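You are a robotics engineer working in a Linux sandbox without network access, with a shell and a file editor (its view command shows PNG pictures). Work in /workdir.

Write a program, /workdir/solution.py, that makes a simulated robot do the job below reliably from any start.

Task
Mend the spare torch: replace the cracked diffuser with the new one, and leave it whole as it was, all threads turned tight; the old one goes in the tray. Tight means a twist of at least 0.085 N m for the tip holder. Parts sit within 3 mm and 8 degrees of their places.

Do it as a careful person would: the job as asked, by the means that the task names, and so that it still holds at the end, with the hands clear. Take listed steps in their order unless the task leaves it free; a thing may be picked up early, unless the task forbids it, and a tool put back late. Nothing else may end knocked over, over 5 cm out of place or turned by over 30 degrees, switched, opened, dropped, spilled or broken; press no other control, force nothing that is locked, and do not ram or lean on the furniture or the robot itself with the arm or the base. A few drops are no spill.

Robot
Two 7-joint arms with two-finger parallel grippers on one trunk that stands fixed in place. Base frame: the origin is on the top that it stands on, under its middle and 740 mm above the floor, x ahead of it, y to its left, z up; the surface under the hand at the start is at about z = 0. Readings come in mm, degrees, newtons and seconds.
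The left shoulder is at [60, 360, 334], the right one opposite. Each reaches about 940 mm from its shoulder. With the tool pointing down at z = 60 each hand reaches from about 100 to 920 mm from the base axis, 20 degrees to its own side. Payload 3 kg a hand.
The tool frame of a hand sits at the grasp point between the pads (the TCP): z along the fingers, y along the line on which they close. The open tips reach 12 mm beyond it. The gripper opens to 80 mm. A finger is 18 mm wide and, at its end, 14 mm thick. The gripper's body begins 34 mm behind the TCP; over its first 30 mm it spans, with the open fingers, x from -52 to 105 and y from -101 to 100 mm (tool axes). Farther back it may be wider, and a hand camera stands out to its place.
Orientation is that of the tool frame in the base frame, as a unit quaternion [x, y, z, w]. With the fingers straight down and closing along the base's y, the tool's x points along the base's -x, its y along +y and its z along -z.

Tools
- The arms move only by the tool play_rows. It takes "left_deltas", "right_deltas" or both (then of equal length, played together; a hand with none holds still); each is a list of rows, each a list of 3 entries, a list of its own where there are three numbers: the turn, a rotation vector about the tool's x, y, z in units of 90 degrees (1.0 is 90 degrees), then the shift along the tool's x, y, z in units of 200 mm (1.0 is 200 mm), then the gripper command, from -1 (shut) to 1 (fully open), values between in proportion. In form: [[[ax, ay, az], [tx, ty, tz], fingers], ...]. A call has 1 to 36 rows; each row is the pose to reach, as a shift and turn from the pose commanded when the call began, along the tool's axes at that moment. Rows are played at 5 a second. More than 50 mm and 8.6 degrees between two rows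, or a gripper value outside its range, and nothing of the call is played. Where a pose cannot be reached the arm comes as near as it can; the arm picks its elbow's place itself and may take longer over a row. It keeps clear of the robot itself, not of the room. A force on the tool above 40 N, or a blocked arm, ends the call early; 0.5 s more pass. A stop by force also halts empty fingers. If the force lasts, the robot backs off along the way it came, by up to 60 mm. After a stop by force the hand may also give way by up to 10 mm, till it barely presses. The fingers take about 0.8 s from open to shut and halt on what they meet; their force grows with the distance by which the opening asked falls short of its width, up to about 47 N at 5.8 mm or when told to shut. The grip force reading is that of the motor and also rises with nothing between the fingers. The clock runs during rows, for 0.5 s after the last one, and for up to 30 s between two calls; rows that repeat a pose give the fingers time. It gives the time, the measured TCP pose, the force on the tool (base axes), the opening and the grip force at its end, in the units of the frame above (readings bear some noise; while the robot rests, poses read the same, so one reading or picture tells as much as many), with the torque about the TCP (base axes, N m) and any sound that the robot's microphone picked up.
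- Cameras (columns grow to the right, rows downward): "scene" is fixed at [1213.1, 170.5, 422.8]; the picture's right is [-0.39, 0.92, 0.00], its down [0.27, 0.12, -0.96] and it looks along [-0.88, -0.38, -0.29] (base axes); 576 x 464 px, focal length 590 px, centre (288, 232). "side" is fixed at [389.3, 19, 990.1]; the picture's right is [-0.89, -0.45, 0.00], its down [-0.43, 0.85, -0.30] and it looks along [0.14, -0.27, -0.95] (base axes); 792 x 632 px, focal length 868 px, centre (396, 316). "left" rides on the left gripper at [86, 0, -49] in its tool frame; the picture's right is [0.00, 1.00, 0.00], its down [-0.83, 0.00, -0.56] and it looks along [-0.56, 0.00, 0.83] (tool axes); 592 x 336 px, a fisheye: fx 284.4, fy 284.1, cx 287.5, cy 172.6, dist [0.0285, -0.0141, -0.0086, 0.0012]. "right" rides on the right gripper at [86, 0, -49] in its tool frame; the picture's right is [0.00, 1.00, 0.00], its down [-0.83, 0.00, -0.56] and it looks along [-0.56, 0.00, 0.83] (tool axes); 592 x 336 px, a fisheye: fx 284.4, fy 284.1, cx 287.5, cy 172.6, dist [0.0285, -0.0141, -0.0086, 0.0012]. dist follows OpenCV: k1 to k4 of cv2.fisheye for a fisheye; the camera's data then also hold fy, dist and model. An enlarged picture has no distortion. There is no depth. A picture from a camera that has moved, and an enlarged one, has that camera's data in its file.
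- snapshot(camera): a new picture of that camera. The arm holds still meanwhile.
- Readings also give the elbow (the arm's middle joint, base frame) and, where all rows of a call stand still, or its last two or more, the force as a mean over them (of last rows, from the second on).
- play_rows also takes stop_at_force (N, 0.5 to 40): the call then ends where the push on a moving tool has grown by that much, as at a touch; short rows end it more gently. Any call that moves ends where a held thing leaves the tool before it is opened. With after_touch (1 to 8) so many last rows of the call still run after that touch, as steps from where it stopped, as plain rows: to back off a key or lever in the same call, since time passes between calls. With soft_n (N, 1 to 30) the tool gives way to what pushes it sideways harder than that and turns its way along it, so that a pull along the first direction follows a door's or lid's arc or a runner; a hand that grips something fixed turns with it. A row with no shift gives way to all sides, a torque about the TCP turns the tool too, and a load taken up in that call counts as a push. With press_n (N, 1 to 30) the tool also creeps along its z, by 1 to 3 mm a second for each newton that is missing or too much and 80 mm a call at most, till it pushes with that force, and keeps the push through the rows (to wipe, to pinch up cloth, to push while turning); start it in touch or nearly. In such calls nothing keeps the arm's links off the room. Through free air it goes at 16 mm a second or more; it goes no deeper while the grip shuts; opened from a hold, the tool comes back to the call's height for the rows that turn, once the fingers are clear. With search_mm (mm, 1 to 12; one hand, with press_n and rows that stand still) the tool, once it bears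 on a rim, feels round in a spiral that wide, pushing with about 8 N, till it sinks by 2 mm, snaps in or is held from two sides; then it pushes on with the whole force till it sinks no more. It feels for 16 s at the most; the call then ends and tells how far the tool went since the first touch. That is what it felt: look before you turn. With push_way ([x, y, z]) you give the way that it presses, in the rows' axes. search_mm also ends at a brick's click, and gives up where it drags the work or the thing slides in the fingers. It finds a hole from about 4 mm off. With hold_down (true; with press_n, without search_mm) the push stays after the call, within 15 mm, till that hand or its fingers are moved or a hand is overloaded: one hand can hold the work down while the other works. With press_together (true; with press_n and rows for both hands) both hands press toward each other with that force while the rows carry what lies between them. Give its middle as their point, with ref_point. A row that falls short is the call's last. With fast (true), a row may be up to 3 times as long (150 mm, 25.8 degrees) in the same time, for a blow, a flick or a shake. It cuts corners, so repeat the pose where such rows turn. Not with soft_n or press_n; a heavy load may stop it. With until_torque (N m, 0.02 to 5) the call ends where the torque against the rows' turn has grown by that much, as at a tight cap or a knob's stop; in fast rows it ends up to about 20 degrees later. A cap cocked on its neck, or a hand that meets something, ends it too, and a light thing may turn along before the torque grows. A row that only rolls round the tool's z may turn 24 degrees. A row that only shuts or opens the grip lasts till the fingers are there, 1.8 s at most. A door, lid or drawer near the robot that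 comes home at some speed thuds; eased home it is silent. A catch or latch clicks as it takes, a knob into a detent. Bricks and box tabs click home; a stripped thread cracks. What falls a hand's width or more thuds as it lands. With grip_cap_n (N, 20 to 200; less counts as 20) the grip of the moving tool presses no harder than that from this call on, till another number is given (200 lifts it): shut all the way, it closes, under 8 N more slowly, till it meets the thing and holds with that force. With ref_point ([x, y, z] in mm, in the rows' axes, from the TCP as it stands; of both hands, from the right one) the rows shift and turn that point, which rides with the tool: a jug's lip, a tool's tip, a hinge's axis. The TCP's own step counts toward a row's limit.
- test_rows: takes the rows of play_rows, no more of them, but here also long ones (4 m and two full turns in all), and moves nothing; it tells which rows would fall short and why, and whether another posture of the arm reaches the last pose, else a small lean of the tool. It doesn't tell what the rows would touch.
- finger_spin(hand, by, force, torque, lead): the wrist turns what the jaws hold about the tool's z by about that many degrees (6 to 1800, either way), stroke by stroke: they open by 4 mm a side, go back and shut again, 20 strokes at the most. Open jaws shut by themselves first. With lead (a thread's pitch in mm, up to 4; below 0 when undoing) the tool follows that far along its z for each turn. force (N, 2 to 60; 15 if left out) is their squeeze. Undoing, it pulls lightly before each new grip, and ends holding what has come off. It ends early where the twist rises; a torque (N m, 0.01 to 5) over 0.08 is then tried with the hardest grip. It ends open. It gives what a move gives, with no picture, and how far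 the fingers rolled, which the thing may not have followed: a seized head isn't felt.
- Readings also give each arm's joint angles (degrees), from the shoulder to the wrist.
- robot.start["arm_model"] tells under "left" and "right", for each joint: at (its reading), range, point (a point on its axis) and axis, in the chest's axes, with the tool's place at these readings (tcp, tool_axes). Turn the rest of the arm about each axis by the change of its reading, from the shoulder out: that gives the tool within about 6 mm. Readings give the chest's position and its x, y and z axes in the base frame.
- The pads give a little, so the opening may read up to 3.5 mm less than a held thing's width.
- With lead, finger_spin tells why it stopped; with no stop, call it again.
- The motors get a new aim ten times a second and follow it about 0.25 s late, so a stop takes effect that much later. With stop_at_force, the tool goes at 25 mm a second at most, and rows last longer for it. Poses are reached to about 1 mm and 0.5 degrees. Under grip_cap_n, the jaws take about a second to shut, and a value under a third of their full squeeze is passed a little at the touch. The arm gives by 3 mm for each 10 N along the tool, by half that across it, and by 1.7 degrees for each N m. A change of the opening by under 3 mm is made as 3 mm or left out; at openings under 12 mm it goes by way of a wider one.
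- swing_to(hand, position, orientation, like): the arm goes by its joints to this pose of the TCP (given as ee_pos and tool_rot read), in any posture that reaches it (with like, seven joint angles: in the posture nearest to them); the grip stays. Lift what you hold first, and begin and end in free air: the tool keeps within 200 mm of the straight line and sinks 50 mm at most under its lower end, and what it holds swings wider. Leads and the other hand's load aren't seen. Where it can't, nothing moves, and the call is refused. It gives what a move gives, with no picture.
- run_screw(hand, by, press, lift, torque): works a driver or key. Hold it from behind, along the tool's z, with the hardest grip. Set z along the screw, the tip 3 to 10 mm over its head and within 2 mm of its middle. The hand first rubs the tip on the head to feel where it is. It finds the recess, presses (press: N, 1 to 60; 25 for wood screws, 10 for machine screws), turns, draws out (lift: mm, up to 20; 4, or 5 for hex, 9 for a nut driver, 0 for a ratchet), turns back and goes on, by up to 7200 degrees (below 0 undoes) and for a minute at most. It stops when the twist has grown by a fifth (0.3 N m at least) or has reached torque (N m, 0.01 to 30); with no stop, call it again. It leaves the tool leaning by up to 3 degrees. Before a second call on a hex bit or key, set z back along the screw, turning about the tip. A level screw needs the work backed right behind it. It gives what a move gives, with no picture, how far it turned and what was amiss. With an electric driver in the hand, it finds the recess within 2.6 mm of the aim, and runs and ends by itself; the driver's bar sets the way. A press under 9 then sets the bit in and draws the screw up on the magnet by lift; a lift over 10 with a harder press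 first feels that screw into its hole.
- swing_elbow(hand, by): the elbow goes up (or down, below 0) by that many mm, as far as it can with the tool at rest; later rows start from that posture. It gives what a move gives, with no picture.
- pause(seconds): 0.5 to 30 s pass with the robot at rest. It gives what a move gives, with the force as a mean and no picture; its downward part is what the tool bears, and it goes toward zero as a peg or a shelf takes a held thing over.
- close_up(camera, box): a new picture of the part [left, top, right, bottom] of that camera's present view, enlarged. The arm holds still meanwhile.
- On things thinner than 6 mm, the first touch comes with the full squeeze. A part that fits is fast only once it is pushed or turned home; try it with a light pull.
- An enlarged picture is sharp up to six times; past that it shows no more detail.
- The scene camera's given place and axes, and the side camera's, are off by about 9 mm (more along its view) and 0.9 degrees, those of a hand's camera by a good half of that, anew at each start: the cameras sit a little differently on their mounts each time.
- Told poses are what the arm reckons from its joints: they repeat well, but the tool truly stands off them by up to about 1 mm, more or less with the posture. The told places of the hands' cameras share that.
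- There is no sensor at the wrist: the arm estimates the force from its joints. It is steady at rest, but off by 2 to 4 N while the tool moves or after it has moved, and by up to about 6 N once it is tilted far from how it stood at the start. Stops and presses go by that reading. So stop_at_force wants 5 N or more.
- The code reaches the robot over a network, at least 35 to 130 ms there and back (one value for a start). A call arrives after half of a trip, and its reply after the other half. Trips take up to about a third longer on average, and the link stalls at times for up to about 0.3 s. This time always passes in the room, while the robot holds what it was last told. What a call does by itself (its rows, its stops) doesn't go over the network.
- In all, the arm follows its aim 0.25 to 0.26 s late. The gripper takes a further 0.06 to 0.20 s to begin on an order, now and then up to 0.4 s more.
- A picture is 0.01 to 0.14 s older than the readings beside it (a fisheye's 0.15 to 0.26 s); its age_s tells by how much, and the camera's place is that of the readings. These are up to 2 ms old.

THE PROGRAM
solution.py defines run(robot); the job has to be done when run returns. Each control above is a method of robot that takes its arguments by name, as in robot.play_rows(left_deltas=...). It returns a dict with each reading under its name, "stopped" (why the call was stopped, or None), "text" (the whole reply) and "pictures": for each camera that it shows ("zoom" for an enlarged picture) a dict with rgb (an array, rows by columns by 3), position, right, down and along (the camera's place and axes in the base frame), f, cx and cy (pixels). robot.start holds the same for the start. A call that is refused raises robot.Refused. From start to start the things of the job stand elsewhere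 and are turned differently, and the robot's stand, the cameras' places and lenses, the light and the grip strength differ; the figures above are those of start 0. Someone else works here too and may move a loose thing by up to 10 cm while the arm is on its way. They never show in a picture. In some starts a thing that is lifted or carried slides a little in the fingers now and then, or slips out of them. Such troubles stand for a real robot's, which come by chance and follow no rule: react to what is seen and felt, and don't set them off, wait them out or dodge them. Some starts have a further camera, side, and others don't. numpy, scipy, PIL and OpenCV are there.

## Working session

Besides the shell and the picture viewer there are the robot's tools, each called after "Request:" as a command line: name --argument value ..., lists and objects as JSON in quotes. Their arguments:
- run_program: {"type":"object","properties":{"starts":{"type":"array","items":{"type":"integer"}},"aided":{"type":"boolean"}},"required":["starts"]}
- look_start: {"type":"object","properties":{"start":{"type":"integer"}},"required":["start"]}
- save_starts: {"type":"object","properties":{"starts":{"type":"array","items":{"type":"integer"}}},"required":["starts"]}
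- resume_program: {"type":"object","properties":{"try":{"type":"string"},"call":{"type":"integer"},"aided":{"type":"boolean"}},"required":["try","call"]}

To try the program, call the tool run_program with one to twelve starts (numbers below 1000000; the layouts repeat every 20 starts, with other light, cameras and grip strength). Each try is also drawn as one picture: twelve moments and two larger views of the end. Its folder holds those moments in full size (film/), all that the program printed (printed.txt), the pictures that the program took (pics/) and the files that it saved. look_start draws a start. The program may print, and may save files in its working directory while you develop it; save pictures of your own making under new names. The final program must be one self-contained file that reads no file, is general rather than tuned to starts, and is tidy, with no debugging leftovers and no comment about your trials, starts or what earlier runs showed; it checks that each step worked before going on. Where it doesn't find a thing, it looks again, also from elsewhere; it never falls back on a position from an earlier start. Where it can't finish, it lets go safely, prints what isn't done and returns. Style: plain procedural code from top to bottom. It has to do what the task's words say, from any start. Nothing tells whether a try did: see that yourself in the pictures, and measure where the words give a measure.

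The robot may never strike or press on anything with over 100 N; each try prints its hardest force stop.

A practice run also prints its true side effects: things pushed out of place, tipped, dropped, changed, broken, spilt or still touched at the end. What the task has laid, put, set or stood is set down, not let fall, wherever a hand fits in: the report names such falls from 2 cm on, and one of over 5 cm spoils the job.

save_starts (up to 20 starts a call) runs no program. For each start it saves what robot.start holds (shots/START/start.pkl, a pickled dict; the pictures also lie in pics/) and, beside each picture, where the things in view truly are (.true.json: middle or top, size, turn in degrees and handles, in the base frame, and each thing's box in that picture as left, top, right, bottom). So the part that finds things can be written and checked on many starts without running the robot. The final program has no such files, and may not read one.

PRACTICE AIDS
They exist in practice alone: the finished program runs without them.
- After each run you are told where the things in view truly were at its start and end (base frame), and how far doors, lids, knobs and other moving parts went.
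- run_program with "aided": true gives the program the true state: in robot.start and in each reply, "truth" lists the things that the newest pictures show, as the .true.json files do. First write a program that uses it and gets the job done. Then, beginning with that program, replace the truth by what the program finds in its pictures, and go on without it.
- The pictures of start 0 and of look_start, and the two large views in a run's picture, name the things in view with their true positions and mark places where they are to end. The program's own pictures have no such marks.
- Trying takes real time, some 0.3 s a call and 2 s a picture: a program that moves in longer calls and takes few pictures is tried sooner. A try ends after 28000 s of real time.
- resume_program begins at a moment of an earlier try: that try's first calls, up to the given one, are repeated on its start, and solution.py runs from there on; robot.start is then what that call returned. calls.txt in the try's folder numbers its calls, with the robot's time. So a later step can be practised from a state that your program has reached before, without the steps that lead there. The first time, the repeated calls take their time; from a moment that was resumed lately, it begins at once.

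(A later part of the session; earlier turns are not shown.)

```bash
cd /workdir; cat src/b_fit.py src/c_map.py
```

```text
def unit(v):
    return v / np.maximum(np.linalg.norm(v, axis=-1, keepdims=True), 1e-9)


def turn(degrees):
    """Rotation matrices from rotation vectors given in degrees."""
    return Rotation.from_rotvec(np.radians(degrees)).as_matrix()


def project(view, points):
    """Pixel positions of points given in the base frame."""
    x, y, z = np.moveaxis((points - view['eye']) @ view['axes'], -1, 0)
    if view['dist'] is None:
        scale = 1 / np.maximum(z, 1e-3)
    else:
        radius = np.hypot(x, y) + 1e-9
        angle = np.minimum(np.arctan2(radius, z), 1.4)
        scale = angle * np.polyval([*view['dist'][::-1], 1], angle ** 2) / radius
    return np.stack([x * scale, y * scale], -1) * view['focal'] + view['centre']


def sample(image, pixels):
    """Interpolated image values at the pixels, and which of these lie in the picture."""
    height, width = image.shape[:2]
    flat = pixels.reshape(-1, 2).astype(np.float32)
    padded = np.resize(flat, (len(flat) // 1024 + 1, 1024, 2))
    values = cv2.remap(image, padded, None, cv2.INTER_LINEAR, borderMode=cv2.BORDER_REPLICATE)
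    values = values.reshape(-1, *image.shape[2:])[:len(flat)]
    inside = ((pixels >= 1) & (pixels <= [width - 2, height - 2])).all(-1)
    return values.reshape(pixels.shape[:-1] + image.shape[2:]), inside


def ramp(value, low, high):
    return np.clip((value - low) / (high - low), 0, 1)


def colour_map(rgb, colour):
    """How much each pixel looks like the named colour, from 0 to 1."""
    r, g, b = np.moveaxis(np.log(cv2.GaussianBlur(rgb.astype(np.float32), (0, 0), 0.8) + 3), -1, 0)
    if colour == 'mat':
        return ramp(g - np.maximum(r, b), 0.05, 0.13) * ramp(g - b, 0.75, 0.6)
    if colour == 'blue':
        return ramp(b - r, 0.25, 0.4) * ramp(b - g, 0.0, 0.1)
    red = ramp(r - g, 0.7, 0.9) * ramp(g - b, 0.45, 0.3)
    if colour == 'red':
        return red
    if colour == 'copper':
        return ramp(r - b, 0.3, 0.6) * ramp(g - b, 0.1, 0.3) * ramp(r - g, -0.25, -0.1) * (1 - red)
    if colour == 'brown':
        return ramp(r - g, -0.02, 0.08) * ramp(r - g, 0.6, 0.45) * ramp(g, 4.8, 4.5)
    neutral = ramp(abs(r - g), 0.18, 0.1) * ramp(abs(b - g), 0.28, 0.18)
    return neutral * (ramp(g, 4.8, 5.0) if colour == 'paper' else ramp(g, 3.8, 4.15))


def round_part(profile, bores, hexagon=(0, 0)):
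    """Edge samples of a turned part: its flanks, its rims and the edges of a hexagonal foot.

    profile holds (height, radius) from the bottom up, bores the bore radii of the bottom and
    top faces (None: no such face), hexagon the foot's height and half its width across flats.
    A fixed edge is a point, its tangent, its outward way and the normals of its two faces.
    """
    up = np.array([0., 0., 1.])
    flanks, fixed = [], []
    hex_height, half = hexagon
    for (h0, r0), (h1, r1) in zip(profile, profile[1:]):
        for share in (np.arange(int((h1 - h0) / 1.5)) + 0.5) / max(int((h1 - h0) / 1.5), 1):
            flanks += [(h0 + share * (h1 - h0), r0 + share * (r1 - r0), (r1 - r0) / (h1 - h0), side)
                       for side in (-1, 1)]
    for (height, radius), bore, face in zip((profile[0], profile[-1]), bores, (-up, up)):
        for angle in np.linspace(0, 360, 0 if bore is None else int(4 * radius), endpoint=False):
            out, along = turn(angle * up)[:, :2].T
            fixed.append((radius * out + height * up, along, out + face, out, face))
            if bore:
                fixed.append((bore * out + height * up, along, face - out, face, face))
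    for angle in range(30, 390, 60) if hex_height else ():
        out, along = turn(angle * up)[:, :2].T
        beside = turn((angle + 60) * up)[:, 0]
        for share in np.linspace(0.12, 0.88, 6):
            spot = half * (out + (2 * share - 1) * along / 3 ** 0.5)
            fixed.append((spot, along, out - up, out, -up))
            fixed.append((spot + hex_height * up, along, out + up, out, out))
            fixed.append((half * (out + along / 3 ** 0.5) + share * hex_height * up, up,
                          out + beside, out, beside))
    return {'flanks': np.array(flanks).T, 'fixed': np.array(fixed).transpose(1, 0, 2)}


def outline(part, feet, frames, eye, every=1):
    """Edge points (every so many), their outward normals and their visibility for many poses of a part."""
    eyes = np.einsum('nij,ni->nj', frames, eye - feet)
    height, radius, slope, side = SHAPES[part]['flanks'][:, ::every | 1]
    cosine = (radius + slope * (eyes[:, 2:] - height)) / (np.hypot(eyes[:, :1], eyes[:, 1:2]) + 1e-6)
    angle = np.arctan2(eyes[:, 1:2], eyes[:, :1]) + side * np.arccos(np.clip(cosine, -1, 1))
    x, y, one = np.cos(angle), np.sin(angle), np.ones_like(angle)
    spots, tangents, outward, face_a, face_b = SHAPES[part]['fixed'][:, ::every | 1]
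    rays = eyes[:, None] - spots
    across = np.cross(tangents, rays)
    across *= np.sign((across * outward).sum(-1, keepdims=True))
    points = np.concatenate([np.stack([radius * x, radius * y, height * one], -1), spots + 0 * rays], 1)
    normals = unit(np.concatenate([np.stack([x, y, -slope * one], -1), across], 1))
    facing = np.maximum((unit(rays) * face_a).sum(-1), (unit(rays) * face_b).sum(-1)) > 0.03
    back = frames.transpose(0, 2, 1)
    return points @ back + feet[:, None], normals @ back, np.concatenate([abs(cosine) < 0.95, facing], 1)


def nearest_on_axis(pose, point):
    foot, frame = pose
    return foot + (point - foot) @ frame[:, 2] * frame[:, 2]


def displaced(pose, pivot, steps):
    """The pose after each step: shifts along the part's own axes, and turns about the pivot."""
    foot, frame = pose
    pivot = nearest_on_axis(pose, pivot)
    frames = frame @ turn(steps[:, 3:])
    slide = (foot - pivot) @ frame[:, 2] + steps[:, 2:3]
    return pivot + steps[:, :2] @ frame[:, :2].T + slide * frames[:, :, 2], frames


def smoothed(view, part, blur):
    """Log colours, blurred by so many mm, with the nearness of the part's colour as a fourth channel."""
    scale = view['pixels_per_mm']
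    likeness = cv2.GaussianBlur(colour_map(view['rgb'], PARTS[part]['colour']), (0, 0), 0.3 * scale)
    likeness = cv2.dilate(likeness, cv2.getStructuringElement(cv2.MORPH_ELLIPSE, (2 * int(scale) + 3,) * 2))
    layers = np.dstack([np.log(view['rgb'].astype(np.float32) + 20), likeness])
    return cv2.GaussianBlur(layers, (0, 0), max(blur * scale, 0.6))


def edge_support(inner, outer):
    contrast = np.linalg.norm(inner[..., :3] - outer[..., :3], axis=-1)
    return contrast / (contrast + 0.15) * (0.15 + 0.85 * inner[..., 3])


def pose_scores(part, view, feet, frames, spacing):
    """How well each pose's outline lies on the picture's edges, on a grid of poses that far apart."""
    image, scores = smoothed(view, part, 0.4 * spacing), []
    for chunk in np.array_split(np.arange(len(feet)), len(feet) // 1500 + 1):
        points, normals, visible = outline(part, feet[chunk], frames[chunk], view['eye'], int(spacing ** 2 / 2))
        inner, inside = sample(image, project(view, points - spacing / 1.5 * normals))
        outer, _ = sample(image, project(view, points + spacing / 1.5 * normals))
        scores.append(((edge_support(inner, outer) - 0.2) * visible * inside).sum(1))
    return np.concatenate(scores)


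def coarse_poses(part, view, pose, pivot, spans, count=14):
    """The best distinct poses on a grid within the spans (three shifts, three turns)."""
    pitch = np.array([1.5] * 3 + [min(8, 300 / PARTS[part]['length'])] * 3)
    ranges = [np.arange(-(span // gap), span // gap + 1) * gap for span, gap in zip(spans, pitch)]
    steps = np.array(list(itertools.product(*ranges)))
    ranked = steps[np.argsort(-pose_scores(part, view, *displaced(pose, pivot, steps), 1.5))]
    best = [np.zeros(6)]
    while len(ranked) and len(best) < count:
        best.append(ranked[0])
        ranked = ranked[abs((ranked - ranked[0]) / pitch).max(1) > 2.5]
    feet, frames = displaced(pose, pivot, np.array(best))
    return list(zip(feet, frames))


def fallen_poses(part, views, spot, floor):
    """The likeliest rough poses of a part that has fallen near the spot: one lying, one leaning."""
    length, radius = PARTS[part]['length'], PARTS[part]['radius']
    spacing = 1.5 + length / 35
    shifts = np.arange(-10, 11) * spacing
    for rises in ((-9, 0) if part == 'holder' else (0,), (9, 18, 30, 45, 60)):
        x, y, heading, rise = np.array(list(itertools.product(shifts, shifts, range(0, 360, 9), rises))).T
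        frames = turn(heading[:, None] * UP) @ turn((90 - rise)[:, None] * [0, 1, 0])
        heights = floor + radius * np.cos(np.radians(rise)) + length / 2 * np.sin(np.radians(rise))
        feet = np.stack([spot[0] + x, spot[1] + y, heights], 1) - length / 2 * frames[:, :, 2]
        best = sum(pose_scores(part, view, feet, frames, spacing) for view in views).argmax()
        yield feet[best], frames[best]


def edge_offsets(part, view, image, pose, reach):
    """For each visible edge point: its index, normal, distance to the picture's edge, and strength."""
    points, normals, visible = (a[0] for a in outline(part, pose[0][None], pose[1][None], view['eye']))
    offsets = np.arange(-reach - 0.3, reach + 0.31, 0.05)
    lines = points[:, None] + offsets[:, None] * normals[:, None]
    tangents = unit(np.cross(normals, view['eye'] - points))[:, None]
    values, inside = sample(image, project(view, np.array([lines + d * tangents for d in (-.5, -.25, 0, .25, .5)])))
    values, inside = values.mean(0), inside.all(0)
    offsets = offsets[6:-6]
    slope = np.linalg.norm(values[:, 8:-4, :3] - values[:, 4:-8, :3], axis=-1)
    support = edge_support(values[:, :-12], values[:, 12:])
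    best = np.argmax(slope * (0.15 + values[:, :-12, 3]) * (1 - 0.5 * (offsets / reach) ** 2), 1)
    index = np.flatnonzero(visible & inside.all(1))
    return index, points[index], normals[index], offsets[best[index]], support[index, best[index]]


def refine_pose(part, views, images, pose, pivot, freedom):
    """Draws the model's edges onto the pictures' edges. Gives the pose and the share that matched.

    Flanks that a pose hides by pointing at the camera count as doubtful, so that hiding them does not pay.
    """
    for reach in (1.6, 1.6, 1.2, 0.8, 0.5, 0.5):
        found = [edge_offsets(part, view, image, pose, reach)[1:] for view, image in zip(views, images)]
        points, normals, offsets, support = (np.concatenate(column) for column in zip(*found))
        if len(points) < 20:
            return pose, 0.0
        levers = np.radians(np.cross(points - nearest_on_axis(pose, pivot), normals))
        slopes = np.hstack([normals @ pose[1], levers @ pose[1]]) * freedom
        step, weights = np.zeros(6), support
        for _ in range(6):
            step = np.linalg.solve(slopes.T * weights @ slopes + 0.02 * np.eye(6), slopes.T * weights @ offsets)
            misses = offsets - slopes @ step
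            weights = support / (1 + (misses / (0.25 * reach)) ** 2)
        feet, frames = displaced(pose, pivot, (step * freedom)[None])
        pose = feet[0], frames[0]
    flanks = SHAPES[part]['flanks'].shape[1]
    end_on = sum((~outline(part, feet, frames, view['eye'])[2][0, :flanks]).sum() for view in views)
    matched = ramp(abs(misses), 0.35, 0.05) * ramp(support, 0.1, 0.3)
    return pose, float((matched.sum() + 0.4 * end_on) / (len(matched) + end_on))


def fit_part(part, views, pose, pivot, spans, freedom):
    """Searches round the pose in the first view, then refines in all. Gives pose and match."""
    images = [smoothed(view, part, 0.1) for view in views]
    fits = [refine_pose(part, views, images, start, pivot, np.array(freedom, float))
            for start in coarse_poses(part, views[0], pose, pivot, spans)]
    return max(fits, key=lambda fit: fit[1])


SHAPES = {
    'nozzle': round_part([(0, 12.5), (60, 12.5), (84, 10)], (11, 8)),
    'mouth': round_part([(82, 10.2), (84, 10)], (None, 8)),
    'holder': round_part([(18, 4), (33, 4), (40, 2.2)], (None, 0), hexagon=(12, 7)),
    'old': round_part([(0, 9), (24, 9)], (4.5, 4.5)),
    'new': round_part([(0, 9), (24, 9)], (4.5, 4.5)),
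}
def top_view(view, colour, height):
    """A picture's likeness to a colour, laid onto the grid at that height."""
    points = np.dstack([GRID, np.full(GRID.shape[:2], height)])
    values, inside = sample(colour_map(view['rgb'], colour), project(view, points))
    return values * inside * (unit(points - view['eye']) @ view['axes'][:, 2] > 0.4)


def disc(radius):
    return cv2.getStructuringElement(cv2.MORPH_ELLIPSE, (2 * int(radius / CELL) + 1,) * 2)


def distance_to(mask):
    return CELL * cv2.distanceTransform((~mask).astype(np.uint8), cv2.DIST_L2, 5)


def patches(likeness, bridge, smallest, largest):
    """Masks of the connected patches with an area (mm2) in the given range."""
    mask = cv2.morphologyEx((likeness > 0.5).astype(np.uint8), cv2.MORPH_CLOSE, disc(bridge))
    _, labels, stats, _ = cv2.connectedComponentsWithStats(mask)
    areas = stats[:, cv2.CC_STAT_AREA] * CELL ** 2
    return [labels == k for k in range(1, len(areas)) if smallest <= areas[k] <= largest]


def mat_around(mask, mat):
    """The share of mat in a band round the patch."""
    mask = mask.astype(np.uint8)
    return mat[cv2.dilate(mask, disc(14)) > cv2.dilate(mask, disc(6))].mean()


def bounding_box(mask):
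    """Middle, unit axes (the long one first) and sizes of the smallest rectangle round a patch."""
    middle, sizes, angle = cv2.minAreaRect(GRID[mask].astype(np.float32))
    axes = turn([0, 0, angle])[:2, :2].T
    order = np.argsort(sizes)[::-1]
    return np.array(middle), axes[order], np.array(sizes)[order]


def within(box, points, margin=0):
    middle, axes, sizes = box
    return (abs((points - middle) @ axes.T) <= sizes / 2 + margin).all(-1)


def find_box(view, colour, height, sizes):
    """The patch of that colour and size which lies on the mat, or None."""
    mat, found = top_view(view, 'mat', height), []
    for mask in patches(top_view(view, colour, height), 16, 0.5 * np.prod(sizes), 1.6 * np.prod(sizes)):
        box = bounding_box(mask)
        found.append((mat_around(mask, mat) - abs(np.log(box[2] / sizes)).sum(), box))
    score, box = max(found, key=lambda entry: entry[0], default=(0, None))
    return box if score > 0.1 else None


def find_torch(view):
    """The blue plate's box and the place of the copper nozzle above it, or None."""
    plate = find_box(view, 'blue', PLATE_TOP, PLATE_SIZE)
    if plate is None:
        return None
    heights = PARTS['nozzle']['seat'] + np.linspace(0, PARTS['nozzle']['length'], 8)
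    copper = np.mean([top_view(view, 'copper', height) for height in heights], 0)
    copper = cv2.GaussianBlur(copper, (0, 0), 8 / CELL) * within(plate, GRID, 5)
    return (plate, GRID.reshape(-1, 2)[copper.argmax()]) if copper.max() > 0.4 else None


def part_candidates(view, part, near):
    """Patches that may be the part, each as (rank, spot on the table), the likeliest first."""
    area = 2 * PARTS[part]['radius'] * PARTS[part]['length']
    mat, found = top_view(view, 'mat', 0), []
    for mask in patches(top_view(view, PARTS[part]['colour'], 0), 3, 0.2 * area, 3.5 * area):
        spot = GRID[mask].mean(0)
        spot += (view['eye'][:2] - spot) * PARTS[part]['length'] / 3 / view['eye'][2]
        found.append((np.linalg.norm(spot - near) + 400 * (1 - mat_around(mask, mat)), spot))
    return sorted(found, key=lambda entry: entry[0])


def map_table(views, plate, torch, tray):
    """The free mat, and how high the things on the table may be, the tray and loose parts aside.

    A thing is taken to rise steeply from the edge that faces the torch, as a propped-up leaflet does.
    """
    free = (np.max([top_view(view, 'mat', 0) for view in views], 0) > 0.5).astype(np.uint8)
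    free = cv2.morphologyEx(cv2.morphologyEx(free, cv2.MORPH_OPEN, disc(4)), cv2.MORPH_CLOSE, disc(4))
    free = max(patches(free, 0, 0, np.inf), key=np.sum)
    paper = np.min([top_view(view, 'paper', 0) for view in views], 0) > 0.5
    paper = cv2.morphologyEx(paper.astype(np.uint8), cv2.MORPH_OPEN, disc(8)) > 0
    taken = ~free & (within(bounding_box(free), GRID, -12) | paper) & ~within(tray, GRID, 12)
    taken = np.any(patches(taken, 0, 900, np.inf), 0)
    taken = (taken & ~within(plate, GRID, 8)).T.astype(np.float32)
    rays = [sample(taken, (GRID + d * unit(torch - GRID) - GRID[0, 0]) / CELL)[0] > 0.5 for d in range(0, 170, 4)]
    heights = rays[0] * (4 + 1.6 * 4 * np.cumprod(rays, 0).sum(0))
    heights[within(plate, GRID, 2)] = PLATE_TOP
    along = plate[1][0] * np.sign(plate[1][0] @ (plate[0] - torch))
    for distance, size, top in NECK_AND_CLAMP:
        heights[within((torch + distance * along, plate[1], size), GRID)] = top
    return free, heights.astype(np.float32)
```

```bash
cd /workdir; sed -n 1,75p runs/031_start0/log.txt | cut -c1-260; cat tools/x_far.py tools/build.sh
```

```text
  #1 play_rows t=1.8 p=[481.9, 56.9, 392.4] yaw=-0.0 z=[0. 0.] F=[0.0, 0.1, -0.1] Tz=0.0 o=79.9 g=0.1 q=[30, -7, 5, 118, 1, 69, 35]   
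  #2 play_rows t=5.4 p=[449.9, 79.6, 350.5] yaw=-90.2 z=[-0.08  0.08] F=[-0.5, 0.1, 0.5] Tz=0.02 o=79.9 g=0.1 q=[36, -12, 0, 130, 0, 63, -54]   
   wide001
> calibrate_camera [] t=5.4 call=4
  #5 play_rows t=9.9 p=[415.9, -184.7, 250.3] yaw=-90.0 z=[ 0.   -0.16] F=[0.7, 0.6, 1.4] Tz=0.07 o=79.9 g=0.1 q=[47, 22, 11, 101, -5, 57, -30]   
   fit002 mouth (27, 27, 13.5, 0, 0, 0) -> [ 420.65 -181.91   58.89] ax [ 0.07 -0.19] spin 0.0 match 0.99 (1.2s)
  #8 play_rows t=15.9 p=[421.2, -182.0, 169.9] yaw=-179.9 z=[-0.11  0.23] F=[1.0, 1.4, -0.3] Tz=-0.21 o=79.9 g=0.1 q=[36, 30, 22, 103, -15, 49, -114]   
   fit003 mouth (18, 18, 13.5, 0, 0, 0) -> [ 432.8  -186.05   59.41] ax [0.09 0.03] spin 60.0 match 1.00 (0.7s)
  #11 play_rows t=21.3 p=[420.9, -181.8, 169.4] yaw=-90.1 z=[ 0.08 -0.24] F=[1.8, -0.7, -0.7] Tz=0.15 o=79.9 g=0.2 q=[51, 28, 6, 104, -4, 48, -31]   
   fit004 mouth (18, 18, 13.5, 0, 0, 0) -> [ 420.82 -182.48   59.21] ax [0.14 0.07] spin 60.0 match 0.99 (0.9s)
  #14 play_rows t=27.0 p=[420.4, -182.4, 170.1] yaw=0.1 z=[-0.11  0.11] F=[0.5, 0.8, -0.3] Tz=-0.19 o=79.9 g=0.1 q=[63, 29, -8, 104, 5, 48, 54]   
   fit005 mouth (18, 18, 13.5, 0, 0, 0) -> [ 416.82 -194.14   59.26] ax [ 0.16 -0.07] spin 0.0 match 1.00 (0.8s)
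  #17 play_rows t=32.5 p=[460.5, -182.8, 180.2] yaw=-90.0 z=[0.   0.16] F=[-0.7, 0.1, 0.3] Tz=-0.12 o=79.9 g=0.1 q=[48, 32, 7, 97, -5, 52, -34]   
   fit006 mouth (18, 18, 13.5, 0, 0, 0) -> [ 420.43 -182.08   59.22] ax [ 0.11 -0.07] spin 0.0 match 0.99 (0.9s)
  #20 play_rows t=36.1 p=[380.6, -181.2, 179.8] yaw=-90.0 z=[ 0.32 -0.32] F=[1.6, 0.6, -0.5] Tz=-0.06 o=79.9 g=0.0 q=[51, 24, 9, 109, -5, 46, -27]   
   fit007 mouth (18, 18, 13.5, 0, 0, 0) -> [ 420.71 -182.79   59.11] ax [ 0.19 -0.04] spin 0.0 match 0.99 (0.9s)
< mount [-7.71  3.36  5.3  -0.08 -0.07 -0.47] [ 425.04 -190.18]
> survey [] t=36.1 call=22
  #23 play_rows t=39.7 p=[381.1, -181.3, 250.2] yaw=-90.0 z=[ 0.16 -0.16] F=[0.8, 0.7, -0.8] Tz=-0.07 o=79.9 g=0.1 q=[50, 19, 10, 106, -4, 55, -28]   
  #24 play_rows t=41.5 p=[395.3, -80.8, 330.2] yaw=-90.1 z=[-0.32  0.  ] F=[0.9, -0.1, -0.2] Tz=-0.15 o=79.9 g=0.1 q=[44, 1, 8, 117, 0, 62, -37]   
   wide008
  #27 play_rows t=43.8 p=[395.3, -80.8, 330.3] yaw=-90.1 z=[0.24 0.24] F=[1.3, 0.1, 0.5] Tz=-0.17 o=79.9 g=0.0 q=[45, 1, 8, 117, 0, 62, -37]   
  #28 play_rows t=46.0 p=[544.3, -210.3, 329.8] yaw=-90.2 z=[0. 0.] F=[0.9, 1.2, 1.1] Tz=-0.22 o=79.9 g=0.1 q=[47, 40, 4, 59, -3, 80, -39]   
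   wide009
> locate ['new'] t=46.0 call=30
  #31 play_rows t=51.0 p=[459.2, -50.5, 330.5] yaw=-89.6 z=[-0.16 -0.  ] F=[2.3, -0.2, -0.3] Tz=-0.2 o=35.6 g=0.1 q=[41, 4, 5, 113, 0, 63, -44]   
  #32 play_rows t=53.6 p=[459.0, -51.5, 164.9] yaw=-90.0 z=[0.   0.16] F=[1.2, 1.0, 0.7] Tz=0.01 o=35.6 g=0.0 q=[43, 17, 3, 122, -2, 40, -43]   
   fit010 new (18, 18, 0, 0, 0, 0) -> [449.23 -51.05   0.  ] ax [0. 0.] spin 0.0 match 0.00 (0.7s)
  #35 play_rows t=59.3 p=[458.5, -50.7, 164.7] yaw=-0.2 z=[ 0.11 -0.11] F=[0.1, -1.4, 0.1] Tz=-0.08 o=35.6 g=0.0 q=[54, 17, -8, 122, 4, 40, 43]   
   fit011 new (4.5, 3, 6, 8, 8, 0) -> [450.75 -75.08   7.4 ] ax [56.81 -1.55] spin 54.7 match 0.00 (1.0s)
   fit012 new (4.5, 3, 6, 8, 8, 0) -> [474.55 -75.73  10.46] ax [-56.81   1.55] spin 54.7 match 0.00 (1.0s)
   fit013 new (4.5, 3, 6, 8, 8, 0) -> [429.8  -43.25   2.32] ax [ 44.17 -31.86] spin 24.0 match 0.00 (1.4s)
   fit014 new (4.5, 3, 6, 8, 8, 0) -> [448.3  -56.6    9.78] ax [-44.17  31.86] spin 24.0 match 0.00 (1.4s)
   fit015 new (9, 9, 12, 0, 0, 0) -> [443.66 -45.15  -8.75] ax [0. 0.] spin 0.0 match 0.00 (1.3s)
  #38 play_rows t=73.8 p=[458.7, -50.9, 249.7] yaw=-0.3 z=[-0.11  0.34] F=[1.1, 1.6, -0.3] Tz=0.0 o=35.6 g=0.1 q=[54, 10, -8, 119, 2, 52, 45]   
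  #39 play_rows t=77.4 p=[395.0, -80.1, 330.2] yaw=-89.8 z=[ 0.24 -0.08] F=[2.3, 0.4, 1.0] Tz=-0.12 o=35.6 g=0.0 q=[52, 1, 1, 118, 0, 61, -37]   
   wide016
  #42 swing_elbow t=79.8 p=[395.0, -80.0, 330.1] yaw=-89.7 z=[0.16 0.  ] F=[2.2, 0.6, 1.0] Tz=-0.13 o=35.6 g=0.0 q=[52, 1, 1, 118, 0, 61, -37] {'by': 100}  ['left hand out of reach, approached as far as the arm can: row 1']
  #43 play_rows t=81.3 p=[459.9, -51.5, 329.4] yaw=-90.2 z=[-0.32 -0.16] F=[0.8, -1.1, 0.2] Tz=-0.03 o=35.6 g=0.0 q=[48, 5, -2, 113, 1, 62, -45]   
  #44 play_rows t=83.9 p=[459.0, -51.0, 165.4] yaw=-90.2 z=[ 0.16 -0.  ] F=[1.8, 1.1, 0.0] Tz=-0.07 o=35.6 g=0.1 q=[51, 17, -5, 122, 2, 40, -46]   
   fit017 new (18, 18, 0, 0, 0, 0) -> [457.97 -61.2    0.  ] ax [0. 0.] spin 0.0 match 0.00 (0.6s)
  #47 play_rows t=89.7 p=[458.9, -50.4, 166.1] yaw=0.1 z=[0.11 0.  ] F=[0.9, 1.0, -0.2] Tz=-0.07 o=35.6 g=0.0 q=[64, 18, -18, 122, 8, 41, 40]   
   fit018 new (4.5, 3, 6, 8, 8, 0) -> [446.53 -76.65   7.89] ax [56.89  0.06] spin 54.3 match 0.00 (1.0s)
   fit019 new (4.5, 3, 6, 8, 8, 0) -> [470.36 -76.63  10.77] ax [-56.89  -0.06] spin 54.3 match 0.00 (1.0s)
   fit020 new (4.5, 3, 6, 8, 8, 0) -> [436.7  -37.38   8.94] ax [ 33.21 -45.85] spin 6.0 match 0.00 (1.0s)
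   fit021 new (4.5, 3, 6, 8, 8, 0) -> [450.61 -56.58  12.63] ax [-33.21  45.85] spin 6.0 match 0.00 (1.0s)
   fit022 new (9, 9, 12, 0, 0, 0) -> [449.08 -70.38   7.61] ax [0. 0.] spin 0.0 match 0.00 (1.3s)
  #50 play_rows t=105.1 p=[383.8, -67.5, 165.5] yaw=-89.7 z=[0.16 0.  ] F=[1.3, 0.8, 0.6] Tz=-0.2 o=35.6 g=0.0 q=[56, 12, -3, 130, 1, 38, -37]   
  #51 play_rows t=106.1 p=[383.5, -66.6, 165.4] yaw=-90.2 z=[-0.32 -0.16] F=[0.7, -0.2, 1.3] Tz=-0.14 o=35.6 g=0.0 q=[56, 12, -3, 130, 2, 38, -38]   
   fit023 new (18, 18, 0, 0, 0, 0) -> [394.14 -57.17   0.  ] ax [0. 0.] spin 0.0 match 0.00 (0.6s)
  #54 play_rows t=111.7 p=[383.1, -66.5, 165.0] yaw=-0.1 z=[0.   0.11] F=[0.9, 1.0, 0.0] Tz=-0.05 o=35.6 g=0.1 q=[68, 13, -15, 130, 5, 38, 49]   
   fit024 new (4.5, 3, 6, 8, 8, 0) -> [364.35 -81.22   4.37] ax [55.99 -9.96] spin 45.4 match 0.00 (1.1s)
   fit025 new (4.5, 3, 6, 8, 8, 0) -> [387.8  -85.39   7.3 ] ax [-55.99   9.96] spin 45.4 match 0.00 (1.0s)
   fit026 new (4.5, 3, 6, 8, 8, 0) -> [398.04 -53.07  15.43] ax [ 25.98 -50.02] spin 8.6 match 0.00 (1.1s)
   fit027 new (4.5, 3, 6, 8, 8, 0) -> [408.92 -74.02  19.75] ax [-25.98  50.02] spin 8.6 match 0.00 (1.0s)
   fit028 new (9, 9, 12, 0, 0, 0) -> [394.42 -57.15  -0.12] ax [0. 0.] spin 0.0 match 0.00 (1.0s)
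  #57 play_rows t=126.8 p=[308.1, -106.1, 165.0] yaw=-90.0 z=[0.08 0.08] F=[0.3, 0.3, 0.5] Tz=-0.18 o=35.6 g=0.1 q=[66, 11, -4, 132, 1, 37, -29]   
   fit029 new (18, 18, 0, 0, 0, 0) -> [ 310.49 -104.81    0.  ] ax [0. 0.] spin 0.0 match 0.85 (0.6s)
< locate new [ 310.49 -104.81    0.  ] [0. 0. 1.]
> take_off ['nozzle'] t=126.8 call=59
> locate ['nozzle'] t=126.8 call=59
  #60 play_rows t=130.0 p=[307.9, -105.7, 174.8] yaw=-89.8 z=[0.08 0.08] F=[-0.5, -0.2, -0.4] Tz=-0.2 o=42.7 g=0.2 q=[66, 10, -4, 132, 1, 38, -28]   
  #61 play_rows t=131.8 p=[425.6, -190.4, 174.6] yaw=-90.0 z=[0.08 0.08] F=[0.9, -1.0, 0.5] Tz=-0.14 o=42.7 g=0.0 q=[60, 30, -4, 101, 2, 50, -35]   
   fit030 nozzle (0, 0, 7.5, 0, 0, 0) -> [ 425.09 -189.7    54.17] ax [0. 0.] spin 0.0 match 0.97 (0.3s)
< locate nozzle [ 425.09 -189.7    54.17] [0. 0. 1.]
> pick_up ['nozzle'] t=131.8 call=63
  #64 play_rows t=134.6 p=[424.9, -189.3, 175.0] yaw=-89.8 z=[-0.32 -0.16] F=[0.6, -0.6, 0.1] Tz=-0.13 o=42.7 g=0.0 q=[59, 29, -3, 101, 3, 50, -35]   
  #65 play_rows t=135.6 p=[424.9, -189.9, 166.6] yaw=-90.5 z=[ 0.16 -0.  ] F=[1.0, 0.9, 0.1] Tz=-0.09 o=42.7 g=0.0 q=[60, 30, -3, 102, 2, 48, -35]   
  #66 play_rows t=139.2 p=[424.7, -189.7, 113.1] yaw=-90.3 z=[0.08 0.08] F=[0.8, 1.1, 1.2] Tz=0.08 o=42.7 g=0.0 q=[59, 35, -3, 102, 2, 43, -35] {'stop_at_force': 7}  
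  #67 play_rows t=140.4 p=[424.9, -189.7, 113.1] yaw=-90.3 z=[0.08 0.08] F=[1.8, 1.2, 1.5] Tz=0.08 o=24.6 g=46.2 q=[59, 35, -3, 102, 2, 43, -35] {'grip_cap_n': 200}  
  #68 play_rows t=145.0 p=[425.1, -189.7, 222.8] yaw=-90.3 z=[0.08 0.08] F=[0.4, 0.9, -1.8] Tz=-0.22 o=24.6 g=47.0 q=[60, 26, -4, 100, 2, 55, -35]   ['heard: pop']
> look_in_hand [] t=145.0 call=68
   fit031 nozzle (0, 1.5, 27, 0, 0, 0) -> [ 425.23 -190.04  164.36] ax [-0.15  0.08] spin 29.6 match 0.88 (0.9s)
< in hand [-0.35  0.07 58.44] lean 0.1 moved 0.6
> set_down [] t=145.0 call=70

# practice: set the new diffuser down far away, fetch it again
def _run(robot):
    arm.update({'holds': None, 'grip': None, 'opening': 80.0, 'tilt asked': 0, 'snapped': False})
    world.update(mount=np.zeros(6), tray=None, poses=dict.fromkeys(('nozzle', 'holder', 'old', 'new')), blocked=[], tried=[])
    note(robot.start)
    park_right_arm(robot); look_for_torch(robot); calibrate_camera(robot); survey(robot); locate(robot,'new')
    try:
        for part in ('nozzle','holder','old'): take_off(robot,part)
        room=distance_to(~world['free']); far=np.linalg.norm(GRID-SHOULDER,axis=-1)
        for d in (800,825,850):
            spot=GRID.reshape(-1,2)[(np.minimum(room,70)-5*abs(far-d)-0.02*np.linalg.norm(GRID-world['torch'],axis=-1)).argmax()]; t0=_n['t']
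            pick_up(robot,'new',locate(robot,'new'))
            for k in range(3):
                try: set_down(robot,spot); break
                except Setback as e: recover(robot,e)
            print(d,'set at',spot,'truth',_n['truth'].get('diffuser',{}).get('centre'))
            world['poses']['new']=(np.array([*within_reach(spot,0)[:2]+[-50,50],0]),np.eye(3)); world['tried'].clear()
            put_on(robot,'new'); world['tried'].clear()
            print(f'on, {_n["t"]-t0:.0f} s, truth',_n['truth'].get('diffuser',{}).get('centre'))
    except (Unfinished,Setback) as e: print('FAILED',e)
    stand_clear(robot)
#!/bin/bash
cd /workdir; cat src/a_head.py src/b_fit.py <(printf '\n\n') src/c_map.py src/d_arm.py src/e_look.py src/f_job.py > clean.py
if [ "$1" = clean ]; then cp clean.py solution.py; else cat clean.py tools/dev_tail.py "$@" > solution.py; fi
python -m py_compile solution.py && wc -l clean.py
```

```bash
cd /workdir; sed -n 165,235p runs/031_start0/log.txt | cut -c1-300; cat runs/031_start0/printed.txt | head; ls runs/031_start0 runs/031_start0/pics | head -40
```

```text
< locate new [ 310.82 -104.43    0.  ] [0. 0. 1.]
> pick_up ['new'] t=370.0 call=139
  #140 play_rows t=373.0 p=[309.7, -104.8, 164.0] yaw=-90.2 z=[ 0.16 -0.16] F=[1.1, 1.1, -0.1] Tz=-0.08 o=36.5 g=0.0 q=[61, 11, 1, 132, 0, 37, -28]   
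  #141 play_rows t=375.0 p=[310.6, -104.3, 52.2] yaw=-90.2 z=[-0.41 -0.08] F=[0.8, 1.2, -0.9] Tz=-0.13 o=36.5 g=0.0 q=[62, 26, 0, 131, 1, 23, -30]   
   fit046 new (6, 6, 0, 0, 0, 0) -> [ 310.55 -104.79    0.  ] ax [0. 0.] spin 0.0 match 0.81 (0.4s)
  #144 play_rows t=378.9 p=[311.1, -104.6, 20.8] yaw=-89.6 z=[0.08 0.08] F=[1.9, 0.2, 1.8] Tz=0.22 o=36.5 g=0.1 q=[62, 31, -1, 129, 1, 20, -28] {'stop_at_force': 7}  
  #145 play_rows t=380.9 p=[311.1, -104.6, 20.7] yaw=-89.6 z=[0.08 0.08] F=[2.0, 0.2, 1.9] Tz=0.22 o=17.3 g=27.7 q=[62, 31, -1, 129, 1, 20, -28] {'grip_cap_n': 30}  
  #146 play_rows t=382.8 p=[311.0, -104.4, 48.5] yaw=-89.6 z=[0.08 0.08] F=[-0.4, -0.7, 0.5] Tz=-0.32 o=17.3 g=27.8 q=[62, 27, -1, 130, 0, 23, -28]   
> look_in_hand [] t=382.8 call=146
   fit047 new (0, 1.5, 13.200000000000001, 0, 0, 0) -> [ 310.98 -105.4    27.47] ax [-0.1  -0.03] spin 30.4 match 0.69 (0.2s)
   fit048 new (4.5, 0, 13.200000000000001, 0, 32, 0) -> [ 311.   -105.55   27.29] ax [-0.16 -0.42] spin 30.4 match 0.69 (0.5s)
< in hand [-1.04 -0.02 21.02] lean 0.1 moved 0.9
> set_down [] t=382.8 call=148
  test every row is in reach
  #150 play_rows t=387.2 p=[310.6, -104.5, 158.8] yaw=-89.6 z=[0.08 0.24] F=[1.9, 1.2, -0.7] Tz=-0.19 o=17.3 g=28.3 q=[61, 12, 0, 132, 0, 36, -28]   
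  #151 play_rows t=390.0 p=[511.4, -300.1, 160.1] yaw=-90.2 z=[-0.   -0.32] F=[2.3, 1.8, 0.6] Tz=-0.1 o=17.3 g=27.9 q=[56, 64, -1, 44, 1, 73, -35]   
  #152 play_rows t=392.2 p=[511.7, -298.5, 50.0] yaw=-90.2 z=[-0.24  0.08] F=[1.3, 1.1, 0.0] Tz=-0.05 o=17.3 g=27.4 q=[56, 75, 0, 39, 1, 66, -35]   
> look_in_hand [] t=392.2 call=152
   fit049 new (0, 1.5, 13.200000000000001, 0, 0, 0) -> [ 511.63 -299.65   27.96] ax [ 0.05 -0.08] spin 29.8 match 0.72 (0.3s)
   fit050 new (4.5, 0, 13.200000000000001, 0, 32, 0) -> [ 511.63 -299.61   27.92] ax [ 0.06 -0.43] spin 29.8 match 0.72 (0.5s)
< in hand [-1.3   0.03 21.23] lean 0.1 moved 0.3
  #155 play_rows t=398.6 p=[512.5, -299.6, 20.8] yaw=-90.2 z=[-0.   -0.16] F=[0.4, 0.4, 1.0] Tz=0.01 o=17.3 g=27.5 q=[56, 84, -3, 28, 3, 69, -35] {'stop_at_force': 7} stopped in row 18 (left hand): the force on the tool changed by as much as was asked; the commanded pose now l 
> release [] t=398.6 call=155
  #156 play_rows t=399.4 p=[512.4, -299.5, 21.8] yaw=-90.2 z=[-0.   -0.16] F=[1.3, 1.0, 0.8] Tz=-0.05 o=17.3 g=27.7 q=[56, 82, -2, 29, 3, 68, -35]   
  #157 play_rows t=400.6 p=[512.4, -299.5, 21.8] yaw=-90.2 z=[-0.   -0.16] F=[1.2, 1.1, 0.8] Tz=-0.05 o=33.5 g=0.0 q=[56, 82, -2, 29, 3, 68, -35]   
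  #158 play_rows t=402.2 p=[512.3, -299.2, 49.2] yaw=-90.2 z=[-0.   -0.16] F=[1.2, 0.8, -0.3] Tz=-0.42 o=33.5 g=0.0 q=[56, 75, -2, 39, 3, 66, -36]   
> put_on ['new'] t=402.2 call=158
> locate ['new'] t=402.2 call=158
  #159 play_rows t=404.4 p=[512.0, -299.3, 165.0] yaw=-90.3 z=[0.24 0.4 ] F=[0.8, 0.0, -1.1] Tz=-0.05 o=36.5 g=0.1 q=[57, 64, -2, 42, 2, 74, -35]   
  #160 play_rows t=405.8 p=[453.4, -237.6, 165.3] yaw=-89.7 z=[-0.24 -0.41] F=[0.8, -0.1, 0.6] Tz=0.0 o=36.5 g=0.1 q=[58, 40, -2, 85, 2, 55, -34]   
   fit051 new (18, 18, 0, 0, 0, 0) -> [ 441.61 -228.11    0.  ] ax [0. 0.] spin 0.0 match 0.01 (0.6s)
  #163 play_rows t=411.5 p=[453.0, -238.1, 165.0] yaw=-0.0 z=[ 0.11 -0.11] F=[1.0, 1.4, -0.8] Tz=-0.12 o=36.5 g=0.1 q=[72, 42, -19, 85, 15, 56, 48]   
   fit052 new (4.5, 3, 6, 8, 8, 0) -> [ 486.21 -216.74    3.22] ax [-53.12 -21.14] spin 24.9 match 0.14 (1.2s)
   fit053 new (4.5, 3, 6, 8, 8, 0) -> [ 463.95 -225.59    1.63] ax [53.12 21.14] spin 24.9 match 0.14 (1.5s)
   fit054 new (4.5, 3, 6, 8, 8, 0) -> [ 460.78 -215.69    6.88] ax [56.25  5.83] spin 23.0 match 0.16 (1.1s)
   fit055 new (4.5, 3, 6, 8, 8, 0) -> [ 484.34 -213.25   10.76] ax [-56.25  -5.83] spin 23.0 match 0.16 (1.1s)
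   fit056 new (9, 9, 12, 0, 0, 0) -> [ 441.34 -220.79   -6.16] ax [0. 0.] spin 0.0 match 0.04 (1.2s)
  #166 play_rows t=425.5 p=[453.5, -238.2, 249.9] yaw=-0.1 z=[-0.11  0.46] F=[-0.3, 0.5, -0.1] Tz=-0.09 o=36.5 g=0.0 q=[72, 36, -20, 80, 12, 66, 50]   
  #167 play_rows t=429.1 p=[394.7, -80.3, 329.9] yaw=-90.2 z=[ 0.24 -0.08] F=[1.4, 1.0, 1.6] Tz=-0.09 o=36.5 g=0.1 q=[64, 1, -11, 118, 0, 61, -37]   
   wide057
  #170 swing_elbow t=432.5 p=[394.6, -80.2, 329.0] yaw=-90.0 z=[0.16 0.  ] F=[1.1, 1.0, 1.2] Tz=-0.08 o=36.5 g=0.1 q=[64, 1, -11, 118, 0, 61, -37] {'by': 100}  ['left hand out of reach, approached as far as the arm can: row 1']
  #171 play_rows t=435.1 p=[500.0, -283.1, 329.4] yaw=-90.0 z=[-0.16 -0.49] F=[1.5, -1.0, -0.1] Tz=0.01 o=36.5 g=0.1 q=[58, 60, -10, 25, 10, 95, -36]   ['left hand out of reach, approached as far as the arm can: row 8 (row 8: the arm is stretched; short by 7.0 mm and 0.0 degrees)']
  #172 play_rows t=437.7 p=[394.4, -79.0, 329.9] yaw=-90.0 z=[0.32 0.  ] F=[0.8, 1.3, 1.9] Tz=-0.02 o=36.5 g=0.0 q=[62, 1, -10, 118, 0, 61, -37]   
> recover [] t=437.7 call=172
  #174 play_rows t=440.2 p=[394.3, -79.3, 330.2] yaw=-90.0 z=[0.16 0.16] F=[0.8, 0.8, 1.6] Tz=-0.08 o=36.5 g=0.1 q=[62, 1, -10, 118, 0, 61, -37]   
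  #175 play_rows t=441.6 p=[376.0, -62.3, 329.7] yaw=-90.0 z=[0.24 0.08] F=[1.7, 1.5, 0.6] Tz=-0.16 o=36.5 g=0.1 q=[62, -3, -9, 123, -1, 60, -36]   
  #176 play_rows t=444.2 p=[375.6, -62.0, 165.2] yaw=-90.0 z=[-0.24 -0.08] F=[0.8, 1.2, 0.9] Tz=0.03 o=36.5 g=0.0 q=[64, 11, -11, 132, 4, 37, -40]   
   fit058 new (18, 18, 0, 0, 0, 0) -> [384.95 -61.93   0.  ] ax [0. 0.] spin 0.0 match 0.01 (0.5s)
  #179 play_rows t=449.6 p=[376.3, -62.9, 164.9] yaw=-0.0 z=[-0.23  0.23] F=[-0.6, 1.3, 0.1] Tz=-0.03 o=36.5 g=0.1 q=[71, 12, -18, 131, 6, 38, 49]   
   fit059 new (4.5, 3, 6, 8, 8, 0) -> [360.61 -78.66   3.4 ] ax [56.11 -8.47] spin 51.0 match 0.00 (1.6s)
   fit060 new (4.5, 3, 6, 8, 8, 0) -> [384.11 -82.2    6.72] ax [-56.11   8.47] spin 51.0 match 0.00 (1.2s)
   fit061 new (4.5, 3, 6, 8, 8, 0) -> [396.21 -55.62  12.27] ax [ 27.1  -47.26] spin 57.0 match 0.01 (1.1s)
   fit062 new (4.5, 3, 6, 8, 8, 0) -> [407.56 -75.42  19.71] ax [-27.1   47.26] spin 57.0 match 0.01 (1.1s)
   fit063 new (9, 9, 12, 0, 0, 0) -> [394.51 -69.88  10.37] ax [0. 0.] spin 0.0 match 0.00 (1.1s)
  #182 play_rows t=466.0 p=[439.5, -90.6, 165.8] yaw=-90.0 z=[0.16 0.  ] F=[1.7, 0.4, -0.7] Tz=-0.27 o=36.5 g=0.1 q=[57, 20, -7, 119, 3, 42, -42]   
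   fit064 new (18, 18, 0, 0, 0, 0) -> [425.   -80.19   0.  ] ax [0. 0.] spin 0.0 match 0.06 (0.5s)
  #185 play_rows t=471.4 p=[439.7, -90.3, 166.0] yaw=-0.0 z=[ 0.11 -0.23] F=[1.6, 1.7, 0.7] Tz=-0.4 o=36.5 g=0.1 q=[72, 21, -23, 119, 12, 42, 42]   
   fit065 new (4.5, 3, 6, 8, 8, 0) -> [441.8  -81.57   5.54] ax [-56.31   9.87] spin 51.2 match 0.02 (1.2s)
   fit066 new (4.5, 3, 6, 8, 8, 0) -> [418.21 -77.44   7.16] ax [56.31 -9.87] spin 51.2 match 0.02 (1.1s)
   fit067 new (4.5, 3, 6, 8, 8, 0) -> [414.83 -65.84   7.81] ax [ 34.49 -45.08] spin 5.8 match 0.02 (1.1s)
   fit068 new (4.5, 3, 6, 8, 8, 0) -> [429.28 -84.72  11.09] ax [-34.49  45.08] spin 5.8 match 0.02 (1.1s)
   fit069 new (9, 9, 12, 0, 0, 0) -> [424.68 -80.17  -2.38] ax [0. 0.] spin 0.0 match 0.04 (1.1s)
  #188 play_rows t=484.5 p=[439.9, -89.7, 249.7] yaw=-0.1 z=[0.   0.34] F=[0.8, 1.5, 1.0] Tz=-0.29 o=36.5 g=0.2 q=[73, 13, -24, 115, 6, 53, 45]   
  #189 play_rows t=488.1 p=[545.1, -210.3, 329.7] yaw=-89.8 z=[-0.32 -0.16] F=[1.1, 1.8, 0.0] Tz=-0.07 o=36.5 g=0.0 q=[55, 41, -10, 59, 7, 81, -43]   
   wide070
  #192 swing_elbow t=491.3 p=[545.2, -210.2, 329.5] yaw=-89.8 z=[-0.32 -0.16] F=[0.7, 1.8, 0.0] Tz=-0.06 o=36.5 g=0.1 q=[55, 41, -10, 59, 7, 80, -43] {'by': 100}  ['left hand out of reach, approached as far as the arm can: row 1']
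  #193 play_rows t=492.8 p=[506.3, -278.6, 329.0] yaw=-90.2 z=[ 0.24 -0.08] F=[0.7, 1.7, 0.2] Tz=0.05 o=36.5 g=0.1 q=[57, 58, -6, 28, 5, 93, -36]   ['left hand out of reach, approached as far as the arm can: row 4 (row 4: the arm is stretched; short by 12.0 mm and 0.0 degrees)']
  #194 play_rows t=494.4 p=[544.7, -210.0, 329.9] yaw=-89.8 z=[-0.16 -0.32] F=[1.6, 0.2, 1.0] Tz=-0.1 o=36.5 g=0.1 q=[52, 40, -4, 59, 3, 80, -41]   
> recover [] t=494.4 call=194
  #196 play_rows t=497.0 p=[544.8, -210.0, 329.8] yaw=-89.8 z=[-0.16 -0.16] F=[1.9, 0.5, 1.0] Tz=-0.1 o=36.5 g=0.0 q=[52, 40, -4, 59, 3, 80, -41]   
  #197 play_rows t=498.1 p=[553.3, -218.6, 330.5] yaw=-89.7 z=[0.32 0.  ] F=[1.1, 1.9, 1.7] Tz=-0.09 o=36.5 g=0.1 q=[52, 45, -4, 52, 3, 83, -41]   
800 set at [ 512. -300.] truth [512.0, -300.0, 12.0]
Setback: the arm cannot reach there.
Setback: the arm cannot reach there.
Setback: the arm cannot reach there.
Setback: the arm cannot reach there.
Setback: the arm cannot reach there.
FAILED the new diffuser was not found
runs/031_start0:
calls.txt
f001_wide.jpg
f001_wide.pkl
f002_mouth.jpg
f002_mouth.pkl
f003_mouth.jpg
f003_mouth.pkl
f004_mouth.jpg
f004_mouth.pkl
f005_mouth.jpg
f005_mouth.pkl
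f006_mouth.jpg
f006_mouth.pkl
f007_mouth.jpg
f007_mouth.pkl
f008_wide.jpg
f008_wide.pkl
f009_wide.jpg
f009_wide.pkl
f010_new.jpg
f010_new.pkl
f011_new.jpg
f011_new.pkl
f012_new.jpg
f012_new.pkl
f013_new.jpg
f013_new.pkl
f014_new.jpg
f014_new.pkl
f015_new.jpg
f015_new.pkl
f016_wide.jpg
f016_wide.pkl
f017_new.jpg
f017_new.pkl
f018_new.jpg
f018_new.pkl
f019_new.jpg
f019_new.pkl
```

```bash
cd /workdir; cat tools/dev_tail.py; cat shots/0/pics/*side*.true.json 2>/dev/null | head -80
```

```text
# ---------------- development hooks ----------------
import pickle, time as _time, traceback
np.set_printoptions(precision=2, suppress=True, linewidth=220)
_log=open('log.txt','w'); _n={'pic':0,'call':0,'t':0,'truth':{}}
def _say(*a): print(*a,file=_log,flush=True)
class _Proxy:
    def __init__(s,r): s._r=r; s.start=r.start; s.Refused=r.Refused
    def __getattr__(s,name):
        f=getattr(s._r,name)
        def call(**kw):
            if '_HOOK' in globals(): _HOOK(s._r,name,kw)
            r=f(**kw); _n['call']+=1
            for t in r.get('truth',[]): _n['truth'][t['name']]=t
            o={k:v for k,v in kw.items() if 'deltas' not in k and k not in('hand','box','camera')}
            extra=[l for l in r['text'].split('\n') if l and not l.startswith(('left_','right_','t:','chest','left joints allow','stops so far','stopped in','right joints allow'))]
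            if 'left_ee_pos' in r and name!='pause':
                R=Rotation.from_quat(r['left_tool_rot']).as_matrix(); _n['t']=r['t']
                _say(f"  #{_n['call']} {name} t={r['t']} p={r['left_ee_pos']} yaw={np.degrees(np.arctan2(-R[0,1],R[1,1])):.1f} z={R[:2,2]*57.3} F={r['left_wrist_force']} Tz={r['left_wrist_torque'][2]} o={r['left_opening']} g={r['left_finger_force']} q={np.array(r['left_joint angles']).round().astype(int).tolist()}",o or '',str(r['stopped'] or '')[:110],[e[:160] for e in extra] or '')
            elif name=='test_rows': _say('  test',r['text'][:400].replace('\n',' | '))
            elif name=='pause' and extra: _say('  pause',extra)
            return r
        return call
def _trace(name):
    f=globals()[name]
    def g(*a,**k):
        _say(f"> {name}",[x for x in a[1:] if isinstance(x,str)],f"t={_n['t']} call={_n['call']}")
        r=f(*a,**k)
        if name in('locate',): _say('< locate',a[1],r[0],r[1][:,2])
        if name=='look_in_hand': _say('< in hand',arm['grip'][0],'lean %.1f moved %.1f'%(lean_in_hand(arm['grip'][1][:,2]),r))
        if name=='calibrate_camera': _say('< mount',world['mount'],world['torch'])
        if name=='tighten': _say('< tight',r)
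        if name=='survey': pickle.dump(world,open('world.pkl','wb'))
        return r
    globals()[name]=g
for _f in 'locate look_in_hand calibrate_camera survey pick_up set_down insert push_home screw_down tighten recover take_off put_on release'.split(): _trace(_f)
_fit=fit_part
def fit_part(part,views,pose,pivot,spans,freedom):
    t=_time.process_time(); r=_fit(part,views,pose,pivot,spans,freedom); _n['pic']+=1
    v=views[0]; im=v['rgb'].copy(); P,N,vis=outline(part,r[0][0][None],r[0][1][None],v['eye'])
    for u in project(v,P[0][vis[0]]):
        if abs(u).max()<5000: cv2.circle(im,(int(u[0]*16),int(u[1]*16)),24,(0,255,255),-1,cv2.LINE_AA,4)
    cv2.imwrite(f"f{_n['pic']:03d}_{part}.jpg",im[...,::-1])
    pickle.dump((part,[{**w,'rgb':cv2.imencode('.png',w['rgb'])[1]} for w in views],pose,pivot,spans,freedom,r),open(f"f{_n['pic']:03d}_{part}.pkl",'wb'))
    _say(f"   fit{_n['pic']:03d} {part} {tuple(spans)} -> {r[0][0]} ax {r[0][1][:2,2]*57.3} spin {np.degrees(np.arctan2(r[0][1][1,0],r[0][1][0,0]))%60:.1f} match {r[1]:.2f} ({_time.process_time()-t:.1f}s)")
    return r
_snap=snapshot
def snapshot(robot):
    v=_snap(robot); _n['pic']+=1; pickle.dump(v,open(f"f{_n['pic']:03d}_wide.pkl",'wb')); cv2.imwrite(f"f{_n['pic']:03d}_wide.jpg",v['rgb'][...,::-1]); _say(f"   wide{_n['pic']:03d}"); return v
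_run=run
def run(robot):
    try: _run(_Proxy(robot))
    except Exception: _say(traceback.format_exc()); raise
{"time_s": 0.0, "things": [{"name": "diffuser", "centre": [311.0, -105.0, 12.0], "size": [18.0, 18.0, 24.0], "yaw": 180.0, "tilt": 0, "foot_top_z": [0.0, 24.0], "box": [505, 505, 524, 524]}, {"name": "tip holder", "centre": [425.0, -190.0, 116.0], "size": [14.0, 16.0, 40.0], "yaw": -180.0, "tilt": 0, "foot_top_z": [96.0, 136.0], "box": [456, 372, 469, 382]}, {"name": "gas nozzle", "centre": [425.0, -190.0, 96.0], "size": [25.0, 25.0, 84.0], "yaw": -180.0, "tilt": 0, "foot_top_z": [54.0, 138.0], "box": [446, 364, 474, 403]}, {"name": "scrap tray", "top": [655.0, -140.0, 4.0], "size": [104.0, 79.0], "yaw": -180.0}, {"name": "leaflet", "centre": [535.0, -474.0, 133.0], "size": [420.0, 193.0, 265.0], "yaw": -178.0, "tilt": 0, "foot_top_z": [0.0, 265.0], "box": [292, 0, 649, 297]}, {"name": "tray", "centre": [655.0, -140.0, 12.0], "size": [110.0, 85.0, 24.0], "yaw": -180.0, "tilt": 0, "foot_top_z": [0.0, 24.0], "box": [200, 295, 316, 400]}]}
```

```bash
cd /workdir; python tools/pm.py /tmp/a.png 2 700 runs/031_start0/f008_wide.jpg runs/031_start0/f009_wide.jpg runs/031_start0/f016_wide.jpg runs/031_start0/f057_wide.jpg; cat tools/pm.py
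```

```text
#!/usr/bin/env python3
import sys,pickle
from PIL import Image, ImageDraw
out=sys.argv[1]; cols=int(sys.argv[2]); sz=int(sys.argv[3]); fs=sys.argv[4:]
ims=[Image.fromarray(pickle.load(open(f,'rb'))[0]['rgb']) if f.endswith('pkl') else Image.open(f).convert('RGB') for f in fs]
ims=[i.resize((sz,int(i.height*sz/i.width)),Image.LANCZOS) for i in ims]
w=sz; h=max(i.height for i in ims)
rows=(len(ims)+cols-1)//cols
M=Image.new('RGB',(w*cols,h*rows))
for k,(i,f) in enumerate(zip(ims,fs)):
    M.paste(i,((k%cols)*w,(k//cols)*h))
    ImageDraw.Draw(M).text(((k%cols)*w+3,(k//cols)*h+3),'/'.join(f.split('/')[1:])[4:-4],fill=(255,255,0))
M.save(out)
```

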